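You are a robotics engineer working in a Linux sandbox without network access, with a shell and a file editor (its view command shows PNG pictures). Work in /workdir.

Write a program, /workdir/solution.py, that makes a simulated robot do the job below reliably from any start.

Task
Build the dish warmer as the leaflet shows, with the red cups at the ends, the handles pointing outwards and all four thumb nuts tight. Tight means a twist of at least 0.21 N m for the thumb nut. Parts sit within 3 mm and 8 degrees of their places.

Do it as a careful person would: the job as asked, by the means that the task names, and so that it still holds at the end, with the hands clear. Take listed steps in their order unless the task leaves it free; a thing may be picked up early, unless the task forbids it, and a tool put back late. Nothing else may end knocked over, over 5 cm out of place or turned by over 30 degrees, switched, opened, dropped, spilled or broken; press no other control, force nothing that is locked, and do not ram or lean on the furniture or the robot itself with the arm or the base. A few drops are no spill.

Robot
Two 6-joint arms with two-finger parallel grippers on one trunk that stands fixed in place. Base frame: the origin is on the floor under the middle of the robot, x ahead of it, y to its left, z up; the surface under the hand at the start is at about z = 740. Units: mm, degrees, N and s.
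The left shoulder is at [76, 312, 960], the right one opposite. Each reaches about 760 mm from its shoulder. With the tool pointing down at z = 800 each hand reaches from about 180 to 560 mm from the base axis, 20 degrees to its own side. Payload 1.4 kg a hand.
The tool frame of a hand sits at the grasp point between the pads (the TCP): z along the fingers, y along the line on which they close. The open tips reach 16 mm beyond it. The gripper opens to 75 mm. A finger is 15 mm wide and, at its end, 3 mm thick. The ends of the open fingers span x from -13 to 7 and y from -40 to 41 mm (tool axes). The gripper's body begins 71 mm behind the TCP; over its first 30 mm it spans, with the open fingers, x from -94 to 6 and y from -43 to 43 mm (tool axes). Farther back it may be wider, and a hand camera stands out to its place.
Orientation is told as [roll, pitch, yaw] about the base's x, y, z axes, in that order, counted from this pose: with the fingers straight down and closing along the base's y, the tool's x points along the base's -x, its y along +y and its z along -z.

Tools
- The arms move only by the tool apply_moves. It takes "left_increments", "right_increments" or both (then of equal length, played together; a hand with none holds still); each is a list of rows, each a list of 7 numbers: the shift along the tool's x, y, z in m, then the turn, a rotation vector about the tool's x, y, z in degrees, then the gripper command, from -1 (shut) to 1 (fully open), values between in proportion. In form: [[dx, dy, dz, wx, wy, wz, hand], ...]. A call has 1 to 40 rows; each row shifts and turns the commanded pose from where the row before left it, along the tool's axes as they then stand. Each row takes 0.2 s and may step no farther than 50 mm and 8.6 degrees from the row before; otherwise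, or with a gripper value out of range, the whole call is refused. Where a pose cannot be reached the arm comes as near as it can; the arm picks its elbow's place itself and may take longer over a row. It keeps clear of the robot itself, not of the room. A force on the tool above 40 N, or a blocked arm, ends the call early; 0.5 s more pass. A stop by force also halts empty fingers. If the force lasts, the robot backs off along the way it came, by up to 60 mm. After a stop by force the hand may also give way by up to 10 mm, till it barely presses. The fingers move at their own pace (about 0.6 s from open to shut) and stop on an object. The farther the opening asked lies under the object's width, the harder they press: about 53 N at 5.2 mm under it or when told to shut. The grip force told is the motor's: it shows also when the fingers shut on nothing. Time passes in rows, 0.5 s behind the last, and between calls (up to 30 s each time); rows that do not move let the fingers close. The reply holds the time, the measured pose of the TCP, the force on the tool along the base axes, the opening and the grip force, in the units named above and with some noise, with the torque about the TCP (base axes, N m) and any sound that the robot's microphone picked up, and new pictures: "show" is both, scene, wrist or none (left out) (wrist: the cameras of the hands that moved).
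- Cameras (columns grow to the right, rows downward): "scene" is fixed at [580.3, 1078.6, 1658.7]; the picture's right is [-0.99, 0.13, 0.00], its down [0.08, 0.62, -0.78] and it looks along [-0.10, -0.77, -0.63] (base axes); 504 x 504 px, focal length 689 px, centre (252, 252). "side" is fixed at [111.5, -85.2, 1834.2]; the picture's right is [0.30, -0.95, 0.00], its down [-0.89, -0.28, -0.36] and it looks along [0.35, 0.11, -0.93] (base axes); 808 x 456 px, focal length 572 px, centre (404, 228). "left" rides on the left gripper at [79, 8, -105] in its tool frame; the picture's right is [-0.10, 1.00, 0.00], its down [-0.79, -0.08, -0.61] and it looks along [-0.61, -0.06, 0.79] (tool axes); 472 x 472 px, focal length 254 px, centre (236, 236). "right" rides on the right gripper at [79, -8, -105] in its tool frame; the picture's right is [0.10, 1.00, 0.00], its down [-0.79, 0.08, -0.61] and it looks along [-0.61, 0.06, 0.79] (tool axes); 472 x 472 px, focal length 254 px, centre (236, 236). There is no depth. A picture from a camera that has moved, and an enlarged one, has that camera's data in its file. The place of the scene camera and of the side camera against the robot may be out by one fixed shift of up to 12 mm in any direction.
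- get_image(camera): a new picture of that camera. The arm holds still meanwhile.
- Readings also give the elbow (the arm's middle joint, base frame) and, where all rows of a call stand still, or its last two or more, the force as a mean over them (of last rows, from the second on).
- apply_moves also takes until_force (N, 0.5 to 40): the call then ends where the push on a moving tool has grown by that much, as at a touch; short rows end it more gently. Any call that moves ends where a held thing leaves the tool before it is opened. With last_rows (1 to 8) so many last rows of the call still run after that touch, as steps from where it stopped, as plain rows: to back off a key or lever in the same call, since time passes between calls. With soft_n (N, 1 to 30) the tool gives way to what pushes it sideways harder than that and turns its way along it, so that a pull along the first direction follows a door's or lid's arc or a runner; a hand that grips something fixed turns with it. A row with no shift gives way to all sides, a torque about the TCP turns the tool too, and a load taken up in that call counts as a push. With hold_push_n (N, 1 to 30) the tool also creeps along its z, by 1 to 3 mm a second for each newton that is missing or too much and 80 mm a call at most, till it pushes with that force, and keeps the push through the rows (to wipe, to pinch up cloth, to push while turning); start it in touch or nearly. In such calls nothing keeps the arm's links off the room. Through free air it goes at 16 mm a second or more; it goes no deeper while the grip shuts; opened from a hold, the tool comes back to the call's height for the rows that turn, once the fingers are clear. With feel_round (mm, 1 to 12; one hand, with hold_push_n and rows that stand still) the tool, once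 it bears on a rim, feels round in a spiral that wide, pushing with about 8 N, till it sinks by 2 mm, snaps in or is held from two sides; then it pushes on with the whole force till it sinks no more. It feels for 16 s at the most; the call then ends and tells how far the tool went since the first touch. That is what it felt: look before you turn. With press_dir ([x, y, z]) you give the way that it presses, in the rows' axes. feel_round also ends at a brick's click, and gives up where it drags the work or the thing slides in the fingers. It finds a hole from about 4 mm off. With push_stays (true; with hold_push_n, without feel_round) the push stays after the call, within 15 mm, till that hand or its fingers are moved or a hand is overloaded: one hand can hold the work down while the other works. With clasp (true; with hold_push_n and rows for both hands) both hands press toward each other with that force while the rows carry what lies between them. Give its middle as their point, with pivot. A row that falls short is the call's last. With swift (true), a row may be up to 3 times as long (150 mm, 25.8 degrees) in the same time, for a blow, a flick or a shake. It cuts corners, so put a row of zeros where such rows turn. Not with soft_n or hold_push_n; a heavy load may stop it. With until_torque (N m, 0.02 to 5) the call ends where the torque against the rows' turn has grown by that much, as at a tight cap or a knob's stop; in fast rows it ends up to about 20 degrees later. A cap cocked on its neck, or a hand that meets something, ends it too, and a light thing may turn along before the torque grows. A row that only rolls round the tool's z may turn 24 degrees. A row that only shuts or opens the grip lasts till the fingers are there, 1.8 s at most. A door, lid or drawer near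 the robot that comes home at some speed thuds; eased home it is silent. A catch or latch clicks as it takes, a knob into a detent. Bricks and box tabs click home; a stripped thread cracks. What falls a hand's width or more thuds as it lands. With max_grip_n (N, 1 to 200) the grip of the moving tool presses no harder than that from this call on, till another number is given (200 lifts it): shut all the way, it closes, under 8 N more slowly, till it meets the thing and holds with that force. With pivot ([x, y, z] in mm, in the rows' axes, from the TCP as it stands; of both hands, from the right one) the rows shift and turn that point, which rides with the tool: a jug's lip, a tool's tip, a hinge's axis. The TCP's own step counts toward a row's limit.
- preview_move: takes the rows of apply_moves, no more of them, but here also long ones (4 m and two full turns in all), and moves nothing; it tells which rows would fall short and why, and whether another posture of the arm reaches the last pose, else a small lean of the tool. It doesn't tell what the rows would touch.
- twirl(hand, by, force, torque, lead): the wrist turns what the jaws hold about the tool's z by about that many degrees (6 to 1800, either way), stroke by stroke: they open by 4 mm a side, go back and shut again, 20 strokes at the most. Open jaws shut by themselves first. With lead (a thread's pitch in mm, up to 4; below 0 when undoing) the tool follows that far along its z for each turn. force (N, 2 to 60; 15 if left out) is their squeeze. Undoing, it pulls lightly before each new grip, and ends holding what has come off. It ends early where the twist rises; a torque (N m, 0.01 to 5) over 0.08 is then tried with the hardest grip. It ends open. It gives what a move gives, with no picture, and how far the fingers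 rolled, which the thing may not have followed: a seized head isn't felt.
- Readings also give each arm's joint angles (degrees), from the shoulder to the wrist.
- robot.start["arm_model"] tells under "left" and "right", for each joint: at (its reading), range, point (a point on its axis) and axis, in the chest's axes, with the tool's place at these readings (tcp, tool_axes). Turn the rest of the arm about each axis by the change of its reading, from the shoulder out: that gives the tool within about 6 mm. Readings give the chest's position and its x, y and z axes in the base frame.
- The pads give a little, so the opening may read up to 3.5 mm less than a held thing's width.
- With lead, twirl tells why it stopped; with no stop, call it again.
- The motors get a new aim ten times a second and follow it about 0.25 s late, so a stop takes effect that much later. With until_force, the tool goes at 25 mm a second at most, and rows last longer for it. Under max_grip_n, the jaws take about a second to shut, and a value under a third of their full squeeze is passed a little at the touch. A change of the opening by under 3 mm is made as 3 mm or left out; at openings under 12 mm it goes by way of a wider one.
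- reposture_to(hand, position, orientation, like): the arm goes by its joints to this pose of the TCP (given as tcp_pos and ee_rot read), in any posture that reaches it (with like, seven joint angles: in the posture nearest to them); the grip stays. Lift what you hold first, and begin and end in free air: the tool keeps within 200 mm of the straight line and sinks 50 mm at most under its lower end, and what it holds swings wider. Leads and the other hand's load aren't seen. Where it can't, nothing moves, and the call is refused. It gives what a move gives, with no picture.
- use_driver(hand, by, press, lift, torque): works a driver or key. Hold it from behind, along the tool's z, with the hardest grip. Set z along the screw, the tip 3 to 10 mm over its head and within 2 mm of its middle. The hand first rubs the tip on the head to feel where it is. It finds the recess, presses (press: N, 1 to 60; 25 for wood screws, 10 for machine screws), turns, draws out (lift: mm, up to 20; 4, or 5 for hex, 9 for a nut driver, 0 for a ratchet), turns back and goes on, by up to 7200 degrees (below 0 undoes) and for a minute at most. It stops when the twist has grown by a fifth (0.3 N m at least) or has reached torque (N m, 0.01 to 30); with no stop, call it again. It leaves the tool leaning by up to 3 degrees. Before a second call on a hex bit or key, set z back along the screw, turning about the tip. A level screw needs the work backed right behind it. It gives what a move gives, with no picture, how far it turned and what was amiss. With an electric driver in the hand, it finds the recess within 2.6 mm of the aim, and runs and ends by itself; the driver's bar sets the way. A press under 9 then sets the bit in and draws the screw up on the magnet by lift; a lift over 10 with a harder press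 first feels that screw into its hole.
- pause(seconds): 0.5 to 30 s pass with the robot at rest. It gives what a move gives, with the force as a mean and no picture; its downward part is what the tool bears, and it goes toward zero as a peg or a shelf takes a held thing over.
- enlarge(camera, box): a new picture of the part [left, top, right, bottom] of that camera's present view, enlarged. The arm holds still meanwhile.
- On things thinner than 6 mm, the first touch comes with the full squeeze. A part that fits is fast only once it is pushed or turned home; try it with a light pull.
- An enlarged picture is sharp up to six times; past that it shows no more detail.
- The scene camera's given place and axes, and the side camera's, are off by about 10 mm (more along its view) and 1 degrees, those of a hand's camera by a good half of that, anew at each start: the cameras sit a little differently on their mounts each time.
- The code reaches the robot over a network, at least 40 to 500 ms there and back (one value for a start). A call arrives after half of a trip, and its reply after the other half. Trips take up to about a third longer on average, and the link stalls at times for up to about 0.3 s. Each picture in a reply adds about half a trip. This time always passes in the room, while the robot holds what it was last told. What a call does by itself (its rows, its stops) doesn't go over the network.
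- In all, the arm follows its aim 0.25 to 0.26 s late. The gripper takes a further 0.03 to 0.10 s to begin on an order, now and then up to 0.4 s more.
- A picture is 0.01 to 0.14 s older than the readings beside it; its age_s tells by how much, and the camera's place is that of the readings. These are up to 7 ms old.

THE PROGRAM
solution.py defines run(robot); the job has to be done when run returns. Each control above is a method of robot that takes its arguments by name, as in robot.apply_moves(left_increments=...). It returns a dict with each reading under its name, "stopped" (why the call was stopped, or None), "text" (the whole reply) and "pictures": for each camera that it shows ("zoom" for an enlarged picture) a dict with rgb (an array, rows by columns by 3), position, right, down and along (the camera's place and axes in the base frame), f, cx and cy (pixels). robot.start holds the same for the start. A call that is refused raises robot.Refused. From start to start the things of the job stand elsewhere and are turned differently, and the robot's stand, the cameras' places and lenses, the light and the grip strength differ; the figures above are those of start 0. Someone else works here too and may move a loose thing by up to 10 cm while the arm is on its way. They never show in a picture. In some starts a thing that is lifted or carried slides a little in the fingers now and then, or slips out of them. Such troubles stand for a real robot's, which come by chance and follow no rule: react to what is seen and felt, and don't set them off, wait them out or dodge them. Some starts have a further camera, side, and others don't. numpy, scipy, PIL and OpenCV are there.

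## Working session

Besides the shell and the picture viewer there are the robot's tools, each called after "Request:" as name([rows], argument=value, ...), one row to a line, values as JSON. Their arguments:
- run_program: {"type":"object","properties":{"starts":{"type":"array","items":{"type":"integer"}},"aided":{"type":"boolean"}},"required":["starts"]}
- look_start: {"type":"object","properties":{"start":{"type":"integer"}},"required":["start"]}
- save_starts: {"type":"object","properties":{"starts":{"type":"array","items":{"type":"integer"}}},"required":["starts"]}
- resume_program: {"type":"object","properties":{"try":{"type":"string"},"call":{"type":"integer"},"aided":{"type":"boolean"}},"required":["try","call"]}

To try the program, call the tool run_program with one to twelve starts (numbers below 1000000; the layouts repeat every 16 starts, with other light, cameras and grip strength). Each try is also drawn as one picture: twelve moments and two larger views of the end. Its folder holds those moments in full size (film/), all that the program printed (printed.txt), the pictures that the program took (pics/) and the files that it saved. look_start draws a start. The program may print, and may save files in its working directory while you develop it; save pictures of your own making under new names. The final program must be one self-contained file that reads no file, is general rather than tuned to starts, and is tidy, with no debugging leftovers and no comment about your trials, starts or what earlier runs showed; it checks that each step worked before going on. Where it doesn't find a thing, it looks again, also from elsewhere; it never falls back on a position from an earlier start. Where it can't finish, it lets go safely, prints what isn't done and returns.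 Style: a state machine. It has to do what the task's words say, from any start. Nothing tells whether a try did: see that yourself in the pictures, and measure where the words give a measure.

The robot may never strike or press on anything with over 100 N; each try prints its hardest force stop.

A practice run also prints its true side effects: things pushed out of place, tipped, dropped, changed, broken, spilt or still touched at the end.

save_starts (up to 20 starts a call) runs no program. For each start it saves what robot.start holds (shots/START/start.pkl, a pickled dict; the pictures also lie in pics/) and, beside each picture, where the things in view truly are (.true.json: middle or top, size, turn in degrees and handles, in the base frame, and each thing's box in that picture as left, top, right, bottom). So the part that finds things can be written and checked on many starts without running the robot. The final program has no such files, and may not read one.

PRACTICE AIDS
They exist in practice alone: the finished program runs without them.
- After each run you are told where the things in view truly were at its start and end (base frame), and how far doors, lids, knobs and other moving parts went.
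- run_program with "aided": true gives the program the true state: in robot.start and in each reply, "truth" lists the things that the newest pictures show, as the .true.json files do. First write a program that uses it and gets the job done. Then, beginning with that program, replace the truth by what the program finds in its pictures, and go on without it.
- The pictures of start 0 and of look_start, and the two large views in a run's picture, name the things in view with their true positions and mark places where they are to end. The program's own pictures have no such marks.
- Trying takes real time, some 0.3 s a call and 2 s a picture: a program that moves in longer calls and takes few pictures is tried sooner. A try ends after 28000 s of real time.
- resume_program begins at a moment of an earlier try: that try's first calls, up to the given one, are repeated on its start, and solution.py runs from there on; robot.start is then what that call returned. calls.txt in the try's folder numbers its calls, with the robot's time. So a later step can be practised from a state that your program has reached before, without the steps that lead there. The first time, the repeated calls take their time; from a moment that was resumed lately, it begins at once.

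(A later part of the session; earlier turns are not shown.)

```bash
cd /workdir; ls; ls dev dev/src; wc -l dev/src/*; cat dev/build.sh; cat dev/src/10_math.py dev/src/20_shape.py
```

```text
__pycache__
dev
pics
runs
shots
solution.py
start0
dev:
build.sh
devlog.py
dims.py
ed.py
exp_head.py
fing.py
fing2.py
geo.py
kin0.py
lib0.py
load.py
src
util.py
x1.py
x2.py

dev/src:
10_math.py
20_shape.py
25_parts.py
27_hand.py
30_view.py
40_arm.py
45_calib.py
50_move.py
   95 dev/src/10_math.py
  142 dev/src/20_shape.py
   94 dev/src/25_parts.py
   29 dev/src/27_hand.py
  161 dev/src/30_view.py
  239 dev/src/40_arm.py
   58 dev/src/45_calib.py
   54 dev/src/50_move.py
  872 total
#!/bin/bash
# build.sh [extra files...] : concatenates dev/src/* and the extras into solution.py
cd /workdir; cat dev/src/*.py "$@" > solution.py; python3 -m py_compile solution.py && wc -l solution.py
"""Builds the dish warmer of the leaflet with two arms.

Units are mm and degrees, and a pose is a 4 x 4 matrix in the robot's base frame. The file goes
from geometry over vision, arm control and planning to the job itself, which is a state machine.
"""
import itertools
from dataclasses import dataclass
from functools import cached_property, lru_cache

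import cv2
import numpy as np
from scipy.optimize import least_squares
from scipy.spatial import ConvexHull
from scipy.spatial.transform import Rotation

# ---------------------------------------------------------------- poses

X, Y, Z = np.eye(3)
RAD = np.pi / 180
TABLE = 740.0
HANDS = ("left", "right")
DOWN = np.diag([-1.0, 1.0, -1.0])


def unit(v):
    return v / np.maximum(np.linalg.norm(v, axis=-1, keepdims=True), 1e-9)


def rot(vector):
    """Rotation matrices of rotation vectors."""
    return Rotation.from_rotvec(np.asarray(vector, float) * RAD).as_matrix()


def rotvec(matrix):
    return Rotation.from_matrix(matrix).as_rotvec() / RAD


def pose(position=(0, 0, 0), rotation=np.eye(3)):
    """One pose, or a stack of them."""
    position, rotation = np.asarray(position, float), np.asarray(rotation, float)
    out = np.zeros(np.broadcast_shapes(position.shape[:-1], rotation.shape[:-2]) + (4, 4))
    out[..., :3, :3], out[..., :3, 3], out[..., 3, 3] = rotation, position, 1
    return out


def spin(angle, axis=Z):
    return pose(rotation=rot(np.multiply.outer(angle, axis)))


def inv(frame):
    return np.linalg.inv(frame)


def place(frame, points):
    """Points given in a frame (or a stack of frames), in that frame's parent."""
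    return np.asarray(points, float) @ np.swapaxes(frame[..., :3, :3], -1, -2) + (
        frame[..., None, :3, 3] if np.ndim(points) > 1 else frame[..., :3, 3])


def nudged(frame, step):
    """The frame shifted by step[:3] and turned about its own origin by step[3:]."""
    return pose(frame[:3, 3] + step[..., :3], rot(step[..., 3:]) @ frame[:3, :3])


def shifted(frame, shift):
    return pose(frame[..., :3, 3] + shift, frame[..., :3, :3])


def gap(frame, other):
    """The step that nudges the frame onto the other one."""
    turn = rotvec(other[..., :3, :3] @ np.swapaxes(frame[..., :3, :3], -1, -2))
    return np.concatenate([other[..., :3, 3] - frame[..., :3, 3], turn], -1)


def angle(a, b):
    return np.degrees(np.arccos(np.clip(np.sum(unit(a) * unit(b), -1), -1, 1)))


def swing(a, b):
    """The shortest rotation vector that turns direction a onto direction b."""
    return unit(np.cross(a, b)) * angle(a, b)


def heading(frame):
    return np.degrees(np.arctan2(frame[1, 0], frame[0, 0]))


def wrap(degrees):
    return (degrees + 180) % 360 - 180


def spread(across, up, tilt, turn):
    """Covariance of a pose from its standard deviations."""
    return np.diag(np.square([across, across, up, tilt, tilt, turn], dtype=float))


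# ---------------------------------------------------------------- shapes

PLANES = 14
NOTHING = np.zeros((0, PLANES, 4))


def hull(points):
    """The convex solid round the points, as rows [n, d] with n.x + d <= 0 inside."""
    planes = np.unique(ConvexHull(points).equations.round(5) + 0.0, axis=0)
    return np.resize(planes, (PLANES, 4))


def corners(low, high):
    return np.array(list(itertools.product(*zip(low, high))), float)


def disc(radius, z, count=12):
    turn = np.arange(count) * 2 * np.pi / count
    return np.c_[radius * np.cos(turn), radius * np.sin(turn), np.full(count, z)]


def clearance(points, radii, solids, enough):
    """How far each ball stays from the solids and the table, counted up to enough."""
    radii = np.broadcast_to(radii, points.shape[:-1])
    out = np.minimum(points[..., 2] - radii - TABLE, enough).ravel()
    balls = np.c_[points.reshape(-1, 3), radii.ravel()].astype(np.float32)
    for solid in solids.astype(np.float32):
        near, close, far = np.arange(len(balls)), balls, -np.inf
        for plane in solid[np.argsort(-solid[:, :3] @ balls[0, :3] - solid[:, 3])]:
            far = np.maximum(far, close @ np.append(plane[:3], np.float32(-1)) + plane[3])
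            keep = far < enough
            near, close, far = near[keep], close[keep], far[keep]
            if not len(near):
                break
        out[near] = np.minimum(out[near], far)
    return out.reshape(radii.shape)


def hidden(points, eye, solids, shrink=0.0):
    """Whether a solid stands between the eye and each of the points."""
    if not len(solids) or not len(points):
        return np.zeros(len(points), bool)
    planes = solids.reshape(-1, 4)
    at_point = (points @ planes[:, :3].T + planes[:, 3] + shrink).reshape(len(points), -1, PLANES)
    slope = (planes[:, :3] @ eye + planes[:, 3] + shrink).reshape(-1, PLANES) - at_point
    cut = -at_point / np.where(slope == 0, 1e-9, slope)
    enter = np.where(slope < 0, cut, 0).max(-1)
    leave = np.where(slope >= 0, cut, 1).min(-1)
    return ((leave - enter) * np.linalg.norm(eye - points, axis=1)[:, None] > 1.5).any(-1)


class Shape:
    """A rigid thing: the edges that a camera sees of it and the convex solids that it fills."""

    def __init__(self, pitch):
        self.pitch = pitch
        self.edges = np.zeros((0, 15))    # point, tangent, both faces, bevel, shading, weight
        self.flanks = np.zeros((0, 6))    # point on an upright axis, radius, its slope, weight
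        self.solids = NOTHING
        self.skin = np.zeros((0, 3))

    def _stations(self, length):
        count = max(1, round(length / self.pitch))
        return (np.arange(count) + 0.5) / count

    def edge(self, points, tangent, face, other, bevel=0.0, shading=0, weight=1.0):
        """Shading is 1 where the first face looks brighter than the other, -1 where darker."""
        columns = [np.broadcast_to(v, points.shape) for v in (points, tangent, face, other)]
        rest = np.tile([bevel, shading, weight], (len(points), 1))
        self.edges = np.vstack([self.edges, np.hstack(columns + [rest])])

    def line(self, start, end, face, other, **looks):
        start, way = np.array(start, float), np.subtract(end, start)
        self.edge(start + np.outer(self._stations(np.linalg.norm(way)), way), unit(way),
                  face, other, **looks)

    def circle(self, centre, radius, face, other, **looks):
        """The faces are given by their outward and upward parts."""
        out = disc(1, 0, max(12, len(self._stations(2 * np.pi * radius))))
        self.edge(centre + radius * out, np.cross(Z, out), unit(face[0] * out + face[1] * Z),
                  unit(other[0] * out + other[1] * Z), **looks)

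    def flank(self, foot, radius, top, top_radius, weight=1.0):
        """The smooth side of an upright cone or cylinder."""
        height = top - foot[2]
        self.flanks = np.vstack([self.flanks] + [
            [*(foot + s * height * Z), radius + s * (top_radius - radius),
             (top_radius - radius) / height, weight] for s in self._stations(height)])

    def solid(self, points):
        self.solids = np.concatenate([self.solids, hull(points)[None]])
        self.skin = np.vstack([self.skin, points])

    def drum(self, centre, radius, low, high, top_radius=None):
        self.solid(np.vstack([disc(radius, low), disc(top_radius or radius, high)]) + centre)

    def bar(self, low, high, bevel, along=(0, 1, 2), **looks):
        """A box, with its edges along the given axes."""
        self.solid(corners(low, high))
        for axis in along:
            b, c = (axis + 1) % 3, (axis + 2) % 3
            for sb, sc in itertools.product((-1, 1), repeat=2):
                start = np.array(low, float)
                start[b], start[c] = (high if sb > 0 else low)[b], (high if sc > 0 else low)[c]
                end = start.copy()
                start[axis], end[axis] = low[axis] + bevel, high[axis] - bevel
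                self.line(start, end, sb * np.eye(3)[b], sc * np.eye(3)[c], bevel=bevel, **looks)

    def solids_at(self, frame):
        return self.solids @ inv(frame)

    def outline(self, frame, eye):
        """Points, tangents, brighter sides and weights (0 if turned away) of all the edges."""
        eye = place(inv(frame), eye)
        point, tangent, a, b = (self.edges[:, k:k + 3] for k in range(0, 12, 3))
        bevel, shading, weight = self.edges[:, 12:13], self.edges[:, 13:14], self.edges[:, 14]
        core = point - bevel * (a + b)
        sight = unit(eye - core)
        fa, fb = np.sum(a * sight, 1), np.sum(b * sight, 1)
        crease = (fa > 0) & (fb > 0)
        normal = unit(np.where(crease[:, None], a + b, abs(fb)[:, None] * a + abs(fa)[:, None] * b))
        point = core + bevel * normal
        side = np.cross(tangent, sight)
        first = np.where(fa > 0, np.sum(side * (np.sum(a * b, 1)[:, None] * a - b), 1),
                         np.sum(side * b, 1))
        bright = shading * np.sign(first)[:, None] * side
        weight = weight * (np.maximum(fa, fb) > 0.12) * np.where(
            crease, (np.minimum(fa, fb) > 0.06) / (1 + bevel[:, 0] ** 2), 1)

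        centre, radius, slope = self.flanks[:, :3], self.flanks[:, 3], self.flanks[:, 4]
        away = eye - centre
        cosine = (radius + slope * away[:, 2]) / np.maximum(np.hypot(away[:, 0], away[:, 1]), 1e-6)
        turn = np.arctan2(away[:, 1], away[:, 0]) + np.outer([1, -1], np.arccos(cosine.clip(-1, 1)))
        out = np.stack([np.cos(turn), np.sin(turn), 0 * turn], -1)
        point = np.vstack([point, *(centre + radius[:, None] * out)])
        tangent = np.vstack([tangent, *unit(slope[:, None] * out + Z)])
        bright = np.vstack([bright, *(0 * out)])
        weight = np.r_[weight, np.tile(self.flanks[:, 5] * (abs(cosine) < 0.95), 2)]
        rotation = frame[:3, :3].T
        return place(frame, point), tangent @ rotation, bright @ rotation, weight
```

```bash
cd /workdir; cat dev/src/25_parts.py dev/src/27_hand.py dev/src/30_view.py
```

```text
# ---------------------------------------------------------------- the parts

ORIGIN = np.zeros(3)
UP, UNDER, OUT, IN = (0, 1), (0, -1), (1, 0), (-1, 0)
PLATE, ROD_TOP = 14.4, 105.0
RODS = np.array([[x, y, 0.0] for x in (-145, 145) for y in (45, -45)])
RINGS = np.array([[x, 12, 0.0] for x in (-90, -30, 30, 90)])
PEG = np.array([0, -44, 0.0])


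def base_shape():
    """The origin lies on the table under the plate's middle, and x runs along the plate."""
    shape = Shape(4.0)
    shape.solid(corners((-165, -65, 0), (165, 65, PLATE)))
    for s in (-1, 1):
        shape.line((-162, 65 * s, PLATE), (162, 65 * s, PLATE), Z, s * Y, bevel=3.0)
        shape.line((165 * s, -62, PLATE), (165 * s, 62, PLATE), Z, s * X, bevel=3.0)
    for ring, (radius, wall) in itertools.product(RINGS, ((24.2, IN), (27.7, OUT))):
        shape.circle(ring + (PLATE + 4) * Z, radius, UP, wall, shading=1)
        shape.circle(ring + PLATE * Z, radius, UNDER, wall, shading=1, weight=0.6)
    for rod in RODS:
        shape.flank(rod + (PLATE + 2) * Z, 3.95, ROD_TOP - 3, 3.95, weight=0.7)
        shape.circle(rod + ROD_TOP * Z, 3.0, UP, (1, 1), weight=0.5)
        shape.drum(rod, 4.1, PLATE, ROD_TOP)
    shape.flank(PEG + PLATE * Z, 3.95, PLATE + 13, 3.95)
    shape.drum(PEG, 4.1, PLATE, PLATE + 14)
    return shape


def round_shape(radius, height, holes=(0.0, 0.0), foot=0.0, side_weight=1.0):
    """A drum about its middle, with holes in its top and bottom; its lowest bit may recede."""
    shape = Shape(2.0)
    low, high = foot - height / 2, height / 2
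    shape.circle(high * Z, radius, UP, OUT)
    shape.circle(low * Z, radius, UNDER, OUT, weight=side_weight)
    for hole, z, face in zip(holes, (high, -high), (UP, UNDER)):
        if hole:
            shape.circle(z * Z, hole, face, face)
    shape.flank(low * Z, radius, high, radius, weight=side_weight)
    shape.drum(ORIGIN, radius, -high, high)
    return shape


def snuffer_shape():
    """The origin lies where the straight foot goes over into the cone."""
    shape = Shape(1.5)
    shape.circle(-12 * Z, 12.0, UNDER, OUT)
    shape.circle(-12 * Z, 4.5, UNDER, UNDER)
    profile = [(-12, 12.0), (0, 12.0), (18, 4.0), (23, 5.5)]
    for (low, radius), (high, top_radius) in zip(profile, profile[1:]):
        shape.flank(low * Z, radius, high, top_radius)
    shape.circle(23 * Z, 5.5, (0.4, 1), (1, -0.3))
    shape.drum(ORIGIN, 12.0, -12, 0)
    shape.drum(ORIGIN, 12.0, 0, 25, 4.0)
    return shape


def grid_shape():
    shape = Shape(4.0)
    for x in (-145, 145):
        shape.bar((x - 11, -60, -6), (x + 11, 60, 6), 0.0)
    for y in (-56, -19, 19, 56):
        shape.bar((-134, y - 4, -6), (134, y + 4, 6), 0.6, along=[0])
    for rod, s in itertools.product(RODS, (-1, 1)):
        shape.circle(rod + 6 * s * Z, 4.75, (0, s), (0, s))
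    return shape


def handle_shape():
    """The origin lies in the middle of the bar with the holes, and x points to the grip."""
    shape = Shape(3.0)
    shape.bar((-11, -60, -5), (11, 60, 5), 0.0)
    shape.bar((36.5, -40, -5), (52, 40, 11), 3.0)
    for s in (-1, 1):
        shape.bar((11, 32 * s - 5, -5), (36.5, 32 * s + 5, 5), 0.6, along=[0])
        shape.circle(45 * s * Y + 5 * Z, 4.75, UP, UP)
        shape.circle(45 * s * Y - 5 * Z, 4.75, UNDER, UNDER)
    return shape


def finger_outline(opening):
    """The dark outline of both fingers as the hand's camera sees it, in the tool's frame."""
    shape = Shape(1.5)
    back = [(6.2, 3.1, 13.4), (6.2, 7.5, -11.6), (6.3, 11.6, -21.6), (6.3, 18.0, -36.5)]
    face = [(-9.0, 0.1, 11.4), (-22.0, 0.4, -2.8), (-30.0, 1.0, -11.8)]
    tip = [(7.3, 0.6, 14.1), (7.3, 2.5, 14.1)]
    for s in (-1, 1):
        for line, outside, count in ((back, s * Y, 1), (face, -s * Y, 1), (tip, Z, 6)):
            points = (np.array(line) + opening / 2 * Y) * [1, s, 1]
            for start, end in zip(points, points[1:]):
                shape.line(start, end, outside, (X - Z + outside) / 3, shading=1, weight=count)
    return shape


# A finger at some places along the tool's z: how far it reaches to -x, and how thick it is.
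FINGER = np.array([(-71.0, -94.0, 15.0), (-47.0, -64.0, 23.0), (-11.6, -30.0, 7.5), (16.0, -6.0, 2.7)])
FINGER_BACK = 6.3


def hand_screens(opening):
    """The solids of a hand that block the sight of its own camera, in the tool's frame."""
    pieces = [corners((-100, -55, -200), (8, 55, -64))]
    for s, k in itertools.product((-1, 1), range(3)):
        pieces.append([(x, s * (opening / 2 + y), z + 0.8) for z, far, thick in FINGER[k:k + 2]
                       for x, y in ((FINGER_BACK + 0.8, -0.8), (FINGER_BACK + 0.8, thick + 0.8),
                                    (far - 0.8, -0.8), (far - 0.8, 3))])
    return np.array([hull(piece) for piece in pieces])


@lru_cache(maxsize=None)
def hand_balls(opening):
    """Balls [x, y, z, radius] that make up the fingers, the gripper, its camera and the wrist."""
    balls = [(79, 0, -105, 26), (40, 0, -122, 16), (-44, 0, -125, 48), (-44, 0, -170, 66)]
    balls += [(x, y, -85, 14) for x in np.linspace(-83, -5, 5) for y in np.linspace(-34, 34, 4)]
    for z in (14.6, 11, 7, 2, -4, -11, -19, -28, -38, -49, -61):
        far, thick = (np.interp(z, FINGER[:, 0], FINGER[:, k]) for k in (1, 2))
        radius = thick / 2
        count = int((FINGER_BACK - far) / max(4, 1.3 * radius)) + 1
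        balls += [(x, s * (opening / 2 + radius), z, radius) for s in (-1, 1)
                  for x in np.linspace(far + radius, FINGER_BACK - radius, count)]
    return np.array(balls)


# ---------------------------------------------------------------- fitting shapes to pictures

RANDOM = np.random.default_rng(0)


class View:
    """A picture, the pose of its camera and the solids known to block its sight."""

    def __init__(self, picture, camera, screens=NOTHING):
        self.rgb = np.ascontiguousarray(picture["rgb"], np.uint8)
        self.size = np.array(self.rgb.shape[1::-1])
        self.f, self.centre = picture["f"], np.array([picture["cx"], picture["cy"]]) - 0.5
        self.camera, self.screens = camera, screens
        self._fields = {}

    @cached_property
    def tone(self):
        return cv2.GaussianBlur(16 * np.sqrt(self.rgb.astype(np.float32) + 4), (0, 0), 0.8)

    @property
    def eye(self):
        return self.camera[:3, 3]

    def project(self, points):
        local = (points - self.eye) @ self.camera[:3, :3]
        return self.centre + self.f * local[..., :2] / np.maximum(local[..., 2:], 1)

    def ray(self, pixels):
        local = np.insert((pixels - self.centre) / self.f, 2, 1.0, axis=-1)
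        return local @ self.camera[:3, :3].T

    def on_level(self, pixels, z):
        ray = self.ray(pixels)
        return self.eye + ray * (z - self.eye[2]) / np.minimum(ray[..., 2:], -1e-3)

    def inside(self, pixels, margin=3):
        return ((pixels >= margin) & (pixels < self.size - margin)).all(-1)

    def field(self, blur):
        """The direction of the sharp edges near each pixel, as a doubled angle."""
        if not self._fields:
            gx, gy = (cv2.Sobel(self.tone, -1, k, 1 - k) / 8 for k in (1, 0))
            xx, xy, yy = (np.einsum("ijk,ijk->ij", a, b) for a, b in ((gx, gx), (gx, gy), (gy, gy)))
            strength = np.sqrt(xx + yy)
            sharp = np.maximum(strength - cv2.GaussianBlur(strength, (0, 0), 2.5), 0)
            scale = sharp ** 2 / (sharp ** 2 + 1.5 ** 2) / (xx + yy + 1e-3)
            self._fields[0] = np.dstack([(xx - yy) * scale, 2 * xy * scale])
        if blur not in self._fields:
            self._fields[blur] = cv2.GaussianBlur(self._fields[0], (0, 0), blur) * max(1, blur / 1.3)
        return self._fields[blur]


def sample(image, pixels):
    return cv2.remap(image, np.ascontiguousarray(pixels, np.float32), None, cv2.INTER_LINEAR)


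class Trace:
    """The edges of a shape where a view should show them, and how they move with its pose."""

    def __init__(self, view, shape, frame, screens=NOTHING, most=None):
        points, tangents, bright, weight = shape.outline(frame, view.eye)
        keep = np.flatnonzero((weight > 0) & view.inside(view.project(points)))
        self.whole = np.sum(weight)
        if most and len(keep) > most:
            keep = keep[np.linspace(0, len(keep) - 1, most).astype(int)]
        keep = keep[~hidden(points[keep], view.eye, np.concatenate([view.screens, screens]))]
        if len(shape.solids) > 2:
            keep = keep[~hidden(points[keep], view.eye, shape.solids_at(frame), 1.3)]
        self.view, self.keep, self.points, self.weight = view, keep, points[keep], weight[keep]
        self.pixels = view.project(self.points)
        axes = view.camera[:3, :3].T
        depth = (self.points - view.eye) @ axes[2]
        slant = (self.pixels - view.centre) / view.f
        shift = (axes[:2] - slant[..., None] * axes[2]) * (view.f / depth)[:, None, None]
        lever = (self.points - frame[:3, 3])[:, None]
        self.motion = np.concatenate([shift, np.cross(lever, shift) * RAD], -1)
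        self.along = unit(np.einsum("nij,nj->ni", shift, tangents[keep]))
        self.normal = self.along[:, ::-1] * [1, -1]
        self.across = np.einsum("ni,nij->nj", self.normal, self.motion)
        self.shading = np.sign(np.einsum("nj,nj->n", self.across[:, :3], bright[keep]))
        nx, ny = self.normal.T
        self.doubled = np.c_[nx * nx - ny * ny, 2 * nx * ny] * self.weight[:, None]

    def match(self, steps, blur):
        """How well the picture's edges agree with the trace after each of the steps."""
        moved = self.pixels + (steps @ self.motion.reshape(-1, 6).T).reshape(len(steps), -1, 2)
        found = sample(self.view.field(blur), moved)
        return found.reshape(len(steps), -1) @ self.doubled.ravel() / self.weight.sum()

    def peaks(self, reach):
        """Offsets along the normals, and strengths, of the edges within reach of the trace."""
        offsets = np.arange(-reach - 1, reach + 1.1, 0.5)
        line = self.pixels[:, None] + offsets[:, None] * self.normal[:, None]
        tone = sum(sample(self.view.tone, line + k * self.along[:, None]) for k in (-1.5, 0, 1.5))
        slope = (tone[:, 2:] - tone[:, :-2]) / 3
        size = np.linalg.norm(slope, axis=2)
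        before, here, after = size[:, :-2], size[:, 1:-1], size[:, 2:]
        peak = (here >= before) & (here > after)
        peak &= slope[:, 1:-1].sum(2) * self.shading[:, None] >= 0
        fine = 0.25 * (before - after) / np.minimum(before - 2 * here + after, -1e-6)
        strength = peak * here ** 2 / (here ** 2 + 4.0 ** 2)
        return offsets[2:-2] + fine.clip(-0.25, 0.25), strength


@dataclass
class Fit:
    frame: np.ndarray
    information: np.ndarray    # what the pictures alone tell about the pose
    support: float             # share of the visible edges that were found
    seen: float                # share of the edges that were visible


def search(view, shape, frame, doubt, screens):
    """Tries many poses within the doubt, ever closer round the best ones."""
    trace = Trace(view, shape, frame, screens, most=130)
    if len(trace.keep) < 8:
        return frame
    root = np.linalg.cholesky(doubt)
    stretch = trace.across @ root
    sizes, ways = np.linalg.eigh(stretch.T @ stretch / len(stretch))
    sizes, ways = np.sqrt(np.maximum(sizes, 1e-6)), root @ ways
    blurs = [b for b in (8, 5, 3, 2, 1.3) if b <= max(2, sizes.max() / 2)]
    count = int(np.clip(30 * np.prod(np.maximum(1, sizes / blurs[0])), 400, 4000))
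    tries = RANDOM.normal(size=(count, 6)) * 1.2 * (sizes > 0.5)
    for blur in blurs:
        for _ in range(2):
            score = trace.match(tries @ ways.T, blur) - 0.004 * np.sum(tries ** 2, 1)
            best = tries[np.argsort(-score)[:25]]
            shake = RANDOM.normal(size=(250, 6)) * np.minimum(0.7 * blur / sizes, 0.5)
            tries = np.vstack([best, np.repeat(best, 10, 0) + shake * (sizes > 0.5)])
    return nudged(frame, ways @ best[0])


def fit(views, shape, guess, doubt, screens=NOTHING, start=None):
    """The pose of a shape near a guess, from its edges in views that agree with one another."""
    frame = search(views[0], shape, guess, doubt, screens) if start is None else start
    prior = np.linalg.inv(doubt)
    for reach, widths in ((6, (2.5, 1.8, 1.3, 1.0)), (3, (1.0, 0.8, 0.7, 0.7))):
        traces = [Trace(view, shape, frame, screens, most=400) for view in views]
        seen = max(t.weight.sum() / max(1, min(t.whole, 400)) for t in traces)
        traces = [t for t in traces if len(t.keep) >= 6]
        if not traces:
            return Fit(guess, np.zeros((6, 6)), 0.0, 0.0)
        offsets, strength = (np.vstack(part) for part in zip(*(t.peaks(reach) for t in traces)))
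        across = np.vstack([t.across for t in traces])
        weight = np.concatenate([t.weight for t in traces])
        step, pull = np.zeros(6), gap(frame, guess)
        for width in widths:
            miss = offsets - (across @ step)[:, None]
            share = strength * np.exp(-0.5 * (miss / width) ** 2)
            total = share.sum(1)
            trust = weight * total / (total + 0.15) / (1 + width ** 2)
            target = (share * miss).sum(1) / (total + 1e-9)
            information = across.T @ (across * trust[:, None])
            step += np.linalg.solve(information + prior,
                                    across.T @ (trust * target) + prior @ (pull - step))
        frame = nudged(frame, step)
    found = (strength * np.exp(-0.5 * (miss / 1.1) ** 2)).max(1)
    return Fit(frame, information, float(found @ weight / weight.sum()), seen)
```

```bash
cd /workdir; cat dev/src/40_arm.py dev/src/45_calib.py
```

```text
# ---------------------------------------------------------------- the arms

class Chain:
    """An arm's kinematics as its motors read them: yaw, three pitches, wrist yaw and roll."""

    def __init__(self, model, chest):
        real = [0, 1, 3, 4, 5, 6]
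        self.zero, self.limits = np.array(model["at"])[real], np.array(model["range"])[real]
        self.axes = unit(np.array(model["axis"])[real])
        self.points = np.array(model["point"])[real] + chest
        axes = Rotation.from_matrix(np.array(model["tool_axes"]).T).as_matrix()
        self.tool = pose(np.add(model["tcp"], chest), axes)
        self.wrist = self.points[4] + self.axes[4] * (self.axes[4] @ (self.points[5] - self.points[4]))

    def forward(self, joints):
        out = np.eye(4)
        for k, (axis, point) in enumerate(zip(self.axes, self.points)):
            turn = rot(np.multiply.outer(joints[..., k] - self.zero[k], axis))
            out = out @ pose(point - turn @ point, turn)
        return out @ self.tool

    def inverse(self, tool):
        """Joint angles with the elbow up; not a number where the pose is out of reach."""
        def about(axis, a, b):
            flat = np.sum(a * b, -1) - np.sum(a * axis, -1) * np.sum(b * axis, -1)
            return np.degrees(np.arctan2(np.sum(np.cross(a, b) * axis, -1), flat))

        def turned(axis, degrees):
            return rot(np.multiply.outer(degrees, axis))

        def flat(v):
            return v - np.multiply.outer(v @ pitch, pitch)

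        yaw, pitch, _, _, swivel, roll = self.axes
        foot, shoulder, elbow, cuff = self.points[:4]
        moved = tool @ inv(self.tool)
        wrist = place(moved, self.wrist) - foot
        q1 = about(yaw, self.wrist - foot, wrist)
        back = turned(yaw, -q1)
        rotation, wrist = back @ moved[..., :3, :3], (back @ wrist[..., None])[..., 0] + foot
        side = np.cross(swivel, roll) @ pitch
        q5 = np.degrees(np.arcsin(np.clip(rotation @ roll @ pitch, -1, 1))
                        - np.arcsin(roll @ pitch)) * np.sign(side)
        total = about(pitch, turned(swivel, q5) @ roll, rotation @ roll)
        rest = turned(swivel, -q5) @ turned(pitch, -total) @ rotation
        q6 = about(roll, swivel, rest @ swivel)
        reach = flat(wrist - turned(pitch, total) @ (self.wrist - cuff) - shoulder)
        upper, lower = flat(elbow - shoulder), flat(cuff - elbow)
        cosine = (np.sum(reach ** 2, -1) - upper @ upper - lower @ lower) / (
            2 * np.linalg.norm(upper) * np.linalg.norm(lower))
        bend = about(pitch, upper, lower)
        q3 = np.sign(bend) * np.degrees(np.arccos(np.clip(cosine, -1, 1))) - bend
        q2 = about(pitch, upper + turned(pitch, q3) @ lower, reach)
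        joints = wrap(np.stack([q1, q2, q3, total - q2 - q3, q5, q6], -1) + self.zero)
        return np.where((abs(cosine) <= 1)[..., None], joints, np.nan)


def read_pose(reply, hand):
    turn = Rotation.from_euler("xyz", reply[hand + "_ee_rot"], degrees=True).as_matrix()
    return pose(reply[hand + "_tcp_pos"], turn @ DOWN)


def read_camera(picture):
    axes = np.array([picture[name] for name in ("right", "down", "along")]).T
    return pose(picture["position"], Rotation.from_matrix(axes).as_matrix())


class Friction:
    """Learns how far each joint's command has to lead the joint before it follows."""

    def __init__(self):
        self.state = np.array([[0, 0, -0.1, 0, 0, 0], [0.35, 1.05, 0.9, 0.85, 0.6, 0.75]]).T
        self.doubt = np.tile(np.eye(2) * 0.2 ** 2, (6, 1, 1))

    def lead(self, way):
        return self.state[:, 0] + way * self.state[:, 1]

    def learn(self, way, lead, moved):
        travel = np.linalg.norm(moved)
        self.doubt += np.eye(2) * (0.015 ** 2 + (0.0015 * travel) ** 2)
        for k in np.flatnonzero(way):
            row = np.array([1, way[k]])
            seen = lead[k] + (0.15 * way[k] if moved[k] * way[k] < 0.05 else 0)
            gain = self.doubt[k] @ row / (row @ self.doubt[k] @ row + (0.17 + 0.01 * travel) ** 2)
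            self.state[k] += gain * np.clip(seen - row @ self.state[k], -1, 1)
            self.doubt[k] -= np.outer(gain, row @ self.doubt[k])


class Arm:
    """One arm: where it is read to be, where it is told to be, and where it truly is."""

    def __init__(self, hand, start):
        self.hand, self.side = hand, 1 if hand == "left" else -1
        self.chain = Chain(start["arm_model"][hand], np.array(start["chest position"]))
        self.picture = start["pictures"][hand]
        self.given_mount = inv(read_pose(start, hand)) @ read_camera(self.picture)
        self.errors = np.zeros(18)    # joint offsets, then steps of the arm's stand and camera
        self.friction = Friction()
        self.read(start)
        self.command, self.jaws = self.joints, self.opening

    def read(self, reply):
        self.joints = self.chain.inverse(read_pose(reply, self.hand))
        self.opening = reply[self.hand + "_grip_width"]

    def stand(self, errors):
        foot = pose(self.chain.points[0])
        return nudged(foot, errors[6:12]) @ inv(foot)

    def tool_at(self, joints, errors=None):
        errors = self.errors if errors is None else errors
        return self.stand(errors) @ self.chain.forward(joints + errors[:6])

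    def camera_at(self, joints, errors):
        return self.tool_at(joints, errors) @ nudged(self.given_mount, errors[12:])

    @property
    def tool(self):
        return self.tool_at(self.joints)

    @property
    def mount(self):
        return nudged(self.given_mount, self.errors[12:])

    def joints_for(self, tool):
        return self.chain.inverse(inv(self.stand(self.errors)) @ tool) - self.errors[:6]

    def room(self, joints):
        """Degrees left to the nearest joint limit or to a straight elbow; negative if none."""
        low, high = self.chain.limits.T + [[3, 3, 12, 3, 12, 3], [-3, -3, -3, -3, -12, -3]]
        return np.nan_to_num(np.minimum(joints - low, high - joints).min(-1), nan=-90)

    def line(self, goal, pace, start=None):
        """Joint angles along a straight line of the tool, a pace apart."""
        start = self.tool if start is None else start
        step = gap(start, goal)
        count = int(max(np.linalg.norm(step[:3]) / pace, np.linalg.norm(step[3:]) / 5)) + 1
        return self.joints_for(nudged(start, np.outer(np.arange(1, count + 1) / count, step)))

    def paced(self, path):
        """Postures along a finely given path, as far apart as one row may take them."""
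        tools = self.chain.forward(path)
        steps = gap(tools[:-1], tools[1:])
        rows = np.maximum(np.linalg.norm(steps[:, :3], axis=1) / 42,
                          np.linalg.norm(steps[:, 3:], axis=1) / 7.5)
        reached = np.r_[0, rows.cumsum()]
        share = np.linspace(0, reached[-1], int(reached[-1]) + 2)[1:]
        return np.column_stack([np.interp(share, reached, joint) for joint in path.T])

    def commands(self, path):
        """The joint commands that take the arm along a path in spite of its friction."""
        path = np.vstack([self.joints, path])
        steps = np.diff(path, axis=0)
        ways = np.sign(steps) * (abs(steps) > 0.02) * (np.ptp(path, axis=0) > 0.08)
        for k in range(1, len(ways)):
            ways[k] = np.where(ways[k] == 0, ways[k - 1], ways[k])
        self.way = ways[-1]
        return path + self.friction.lead(np.vstack([ways[0], ways]))


class Rig:
    """Sends the arms' moves to the robot and takes the pictures of the hand cameras."""

    def __init__(self, robot):
        self.robot = robot
        self.arms = {hand: Arm(hand, robot.start) for hand in HANDS}

    def call(self, name, **arguments):
        reply = getattr(self.robot, name)(**arguments)
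        for arm in self.arms.values():
            if arm.hand + "_tcp_pos" in reply:
                arm.read(reply)
        return reply

    def anchor(self, arm):
        """Makes the robot's own command known again; the hand has to be in free air."""
        tool = arm.chain.forward(arm.joints)
        turn = Rotation.from_matrix(tool[:3, :3] @ DOWN).as_euler("xyz", degrees=True)
        arm.command = arm.joints
        self.call("reposture_to", hand=arm.hand, position=tool[:3, 3].tolist(),
                  orientation=turn.tolist())

    def play(self, commands, rest=0, **options):
        """Runs the arms' joint commands together. Tells whether they ran to their end."""
        length = max(len(c) for c in commands.values())
        tracks = {arm: np.vstack([arm.command, c, np.tile(c[-1], (length - len(c) + rest, 1))])
                  for arm, c in commands.items()}
        while True:
            poses = {arm: arm.chain.forward(track) for arm, track in tracks.items()}
            steps = {arm: inv(p[:-1]) @ p[1:] for arm, p in poses.items()}
            rows = {arm: np.c_[s[:, :3, 3] / 1000, rotvec(s[:, :3, :3]),
                               np.full(len(s), np.clip(arm.jaws / 37.5 - 1, -1, 1))] for arm, s in steps.items()}
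            long = np.flatnonzero(np.any([
                (np.linalg.norm(r[:, :3], axis=1) > 0.049) | (np.linalg.norm(r[:, 3:6], axis=1) > 8.5)
                for r in rows.values()], 0))
            if not len(long):
                break
            tracks = {arm: np.insert(t, long + 1, (t[long] + t[long + 1]) / 2, 0)
                      for arm, t in tracks.items()}
        for first in range(0, len(next(iter(rows.values()))), 40):
            reply = self.call("apply_moves", **options, **{
                arm.hand + "_increments": r[first:first + 40].tolist() for arm, r in rows.items()})
            for arm, track in tracks.items():
                arm.command = arm.joints if reply["stopped"] else track[-1]
            if reply["stopped"]:
                return False
        return True

    def follow(self, paths, free=True, rest=2):
        """Takes the arms along paths of joint angles; free says that they touch nothing."""
        before = {arm: arm.joints for arm in paths}
        done = self.play({arm: arm.commands(path) for arm, path in paths.items()}, rest)
        if done and free:
            for arm in paths:
                arm.friction.learn(arm.way, arm.command - arm.joints, arm.joints - before[arm])
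        return done

    def jaws(self, arm, opening, **options):
        arm.jaws = opening
        self.play({arm: arm.command[None]}, **options)

    def look(self, arm, points=None, margin=0.0, box=None):
        """A view of the hand's camera, enlarged round the points or to a box if given."""
        camera = arm.tool @ arm.mount
        if points is not None:
            view = View(arm.picture, camera)
            pixels = view.project(points)
            depth = np.linalg.norm(points - view.eye, axis=1).min()
            half = np.clip(np.ptp(pixels, axis=0).max() / 2 + margin * view.f / depth, 40, 236)
            middle = np.clip((pixels.min(0) + pixels.max(0)) / 2, half, view.size - half)
            box = np.r_[middle - half, middle + half]
        if box is None:
            picture = self.call("get_image", camera=arm.hand)["pictures"][arm.hand]
        else:
            box = [int(round(edge)) for edge in box]
            picture = self.call("enlarge", camera=arm.hand, box=box)["pictures"]["zoom"]
        return View(picture, camera, hand_screens(arm.opening) @ inv(arm.tool))


# ---------------------------------------------------------------- calibration

def whitener(fitted, eye, slack):
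    """Turns a pose error into standard deviations: those of a fit plus a camera's slack."""
    lever = np.eye(6)
    lever[:3, 3:] = np.cross(np.eye(3), fitted.frame[:3, 3] - eye).T * RAD
    doubt = 2 * np.linalg.inv(fitted.information + 1e-4 * np.eye(6)) + lever @ slack @ lever.T
    return np.linalg.inv(np.linalg.cholesky(doubt))


class Calibration:
    """Finds the arms' errors from what each camera sees of its fingers and of the base."""

    EXPECTED = np.array([2.0] * 6 + [3, 3, 3, 0.7, 1.2, 0.7] + [7, 6, 8, 0.5, 0.5, 0.5])

    def __init__(self, arms):
        self.arms = arms
        self.fingers, self.sightings = {arm: [] for arm in arms}, {arm: [] for arm in arms}
        self.places = []    # x, y and heading of the base wherever it has stood

    def add_fingers(self, arm, fitted):
        slack = spread(0.1, 0.1, 0.03, 0.03)
        self.fingers[arm].append((fitted.frame, whitener(fitted, arm.given_mount[:3, 3], slack)))

    def add_place(self, frame):
        self.places.append([*frame[:2, 3], heading(frame)])

    def add_sighting(self, arm, view, fitted):
        white = whitener(fitted, view.eye, spread(0.4, 0.4, 0.12, 0.12))
        self.sightings[arm].append((arm.joints, view.camera, fitted.frame, white, len(self.places) - 1))

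    @staticmethod
    def frames(places):
        places = np.reshape(places, (-1, 3))
        return shifted(spin(places[:, 2]), np.c_[places[:, :2], np.full(len(places), TABLE)])

    def residuals(self, values):
        out = [np.ravel(values[36:] - np.ravel(self.places)) / 100]
        for arm, errors in zip(self.arms, values[:36].reshape(2, 18)):
            out.append(errors / self.EXPECTED)
            tool = arm.given_mount @ inv(nudged(arm.given_mount, errors[12:]))
            out += [white @ gap(frame, tool) for frame, white in self.fingers[arm]]
            if self.sightings[arm]:
                joints, camera, frame, white, index = map(np.array, zip(*self.sightings[arm]))
                base = camera @ inv(arm.camera_at(joints, errors)) @ self.frames(values[36:])[index]
                out.append(np.ravel(white @ gap(frame, base)[..., None]))
        return np.concatenate(out)

    def solve(self):
        """Corrects the arms and gives the pose of the base where it now stands."""
        start = np.concatenate([arm.errors for arm in self.arms] + self.places)
        values = least_squares(self.residuals, start, loss="cauchy", f_scale=4, max_nfev=8).x
        for arm, errors in zip(self.arms, values[:36].reshape(2, 18)):
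            arm.errors = errors
        self.places = values[36:].reshape(-1, 3).tolist()
        return self.frames(self.places)[-1] if self.places else None
```

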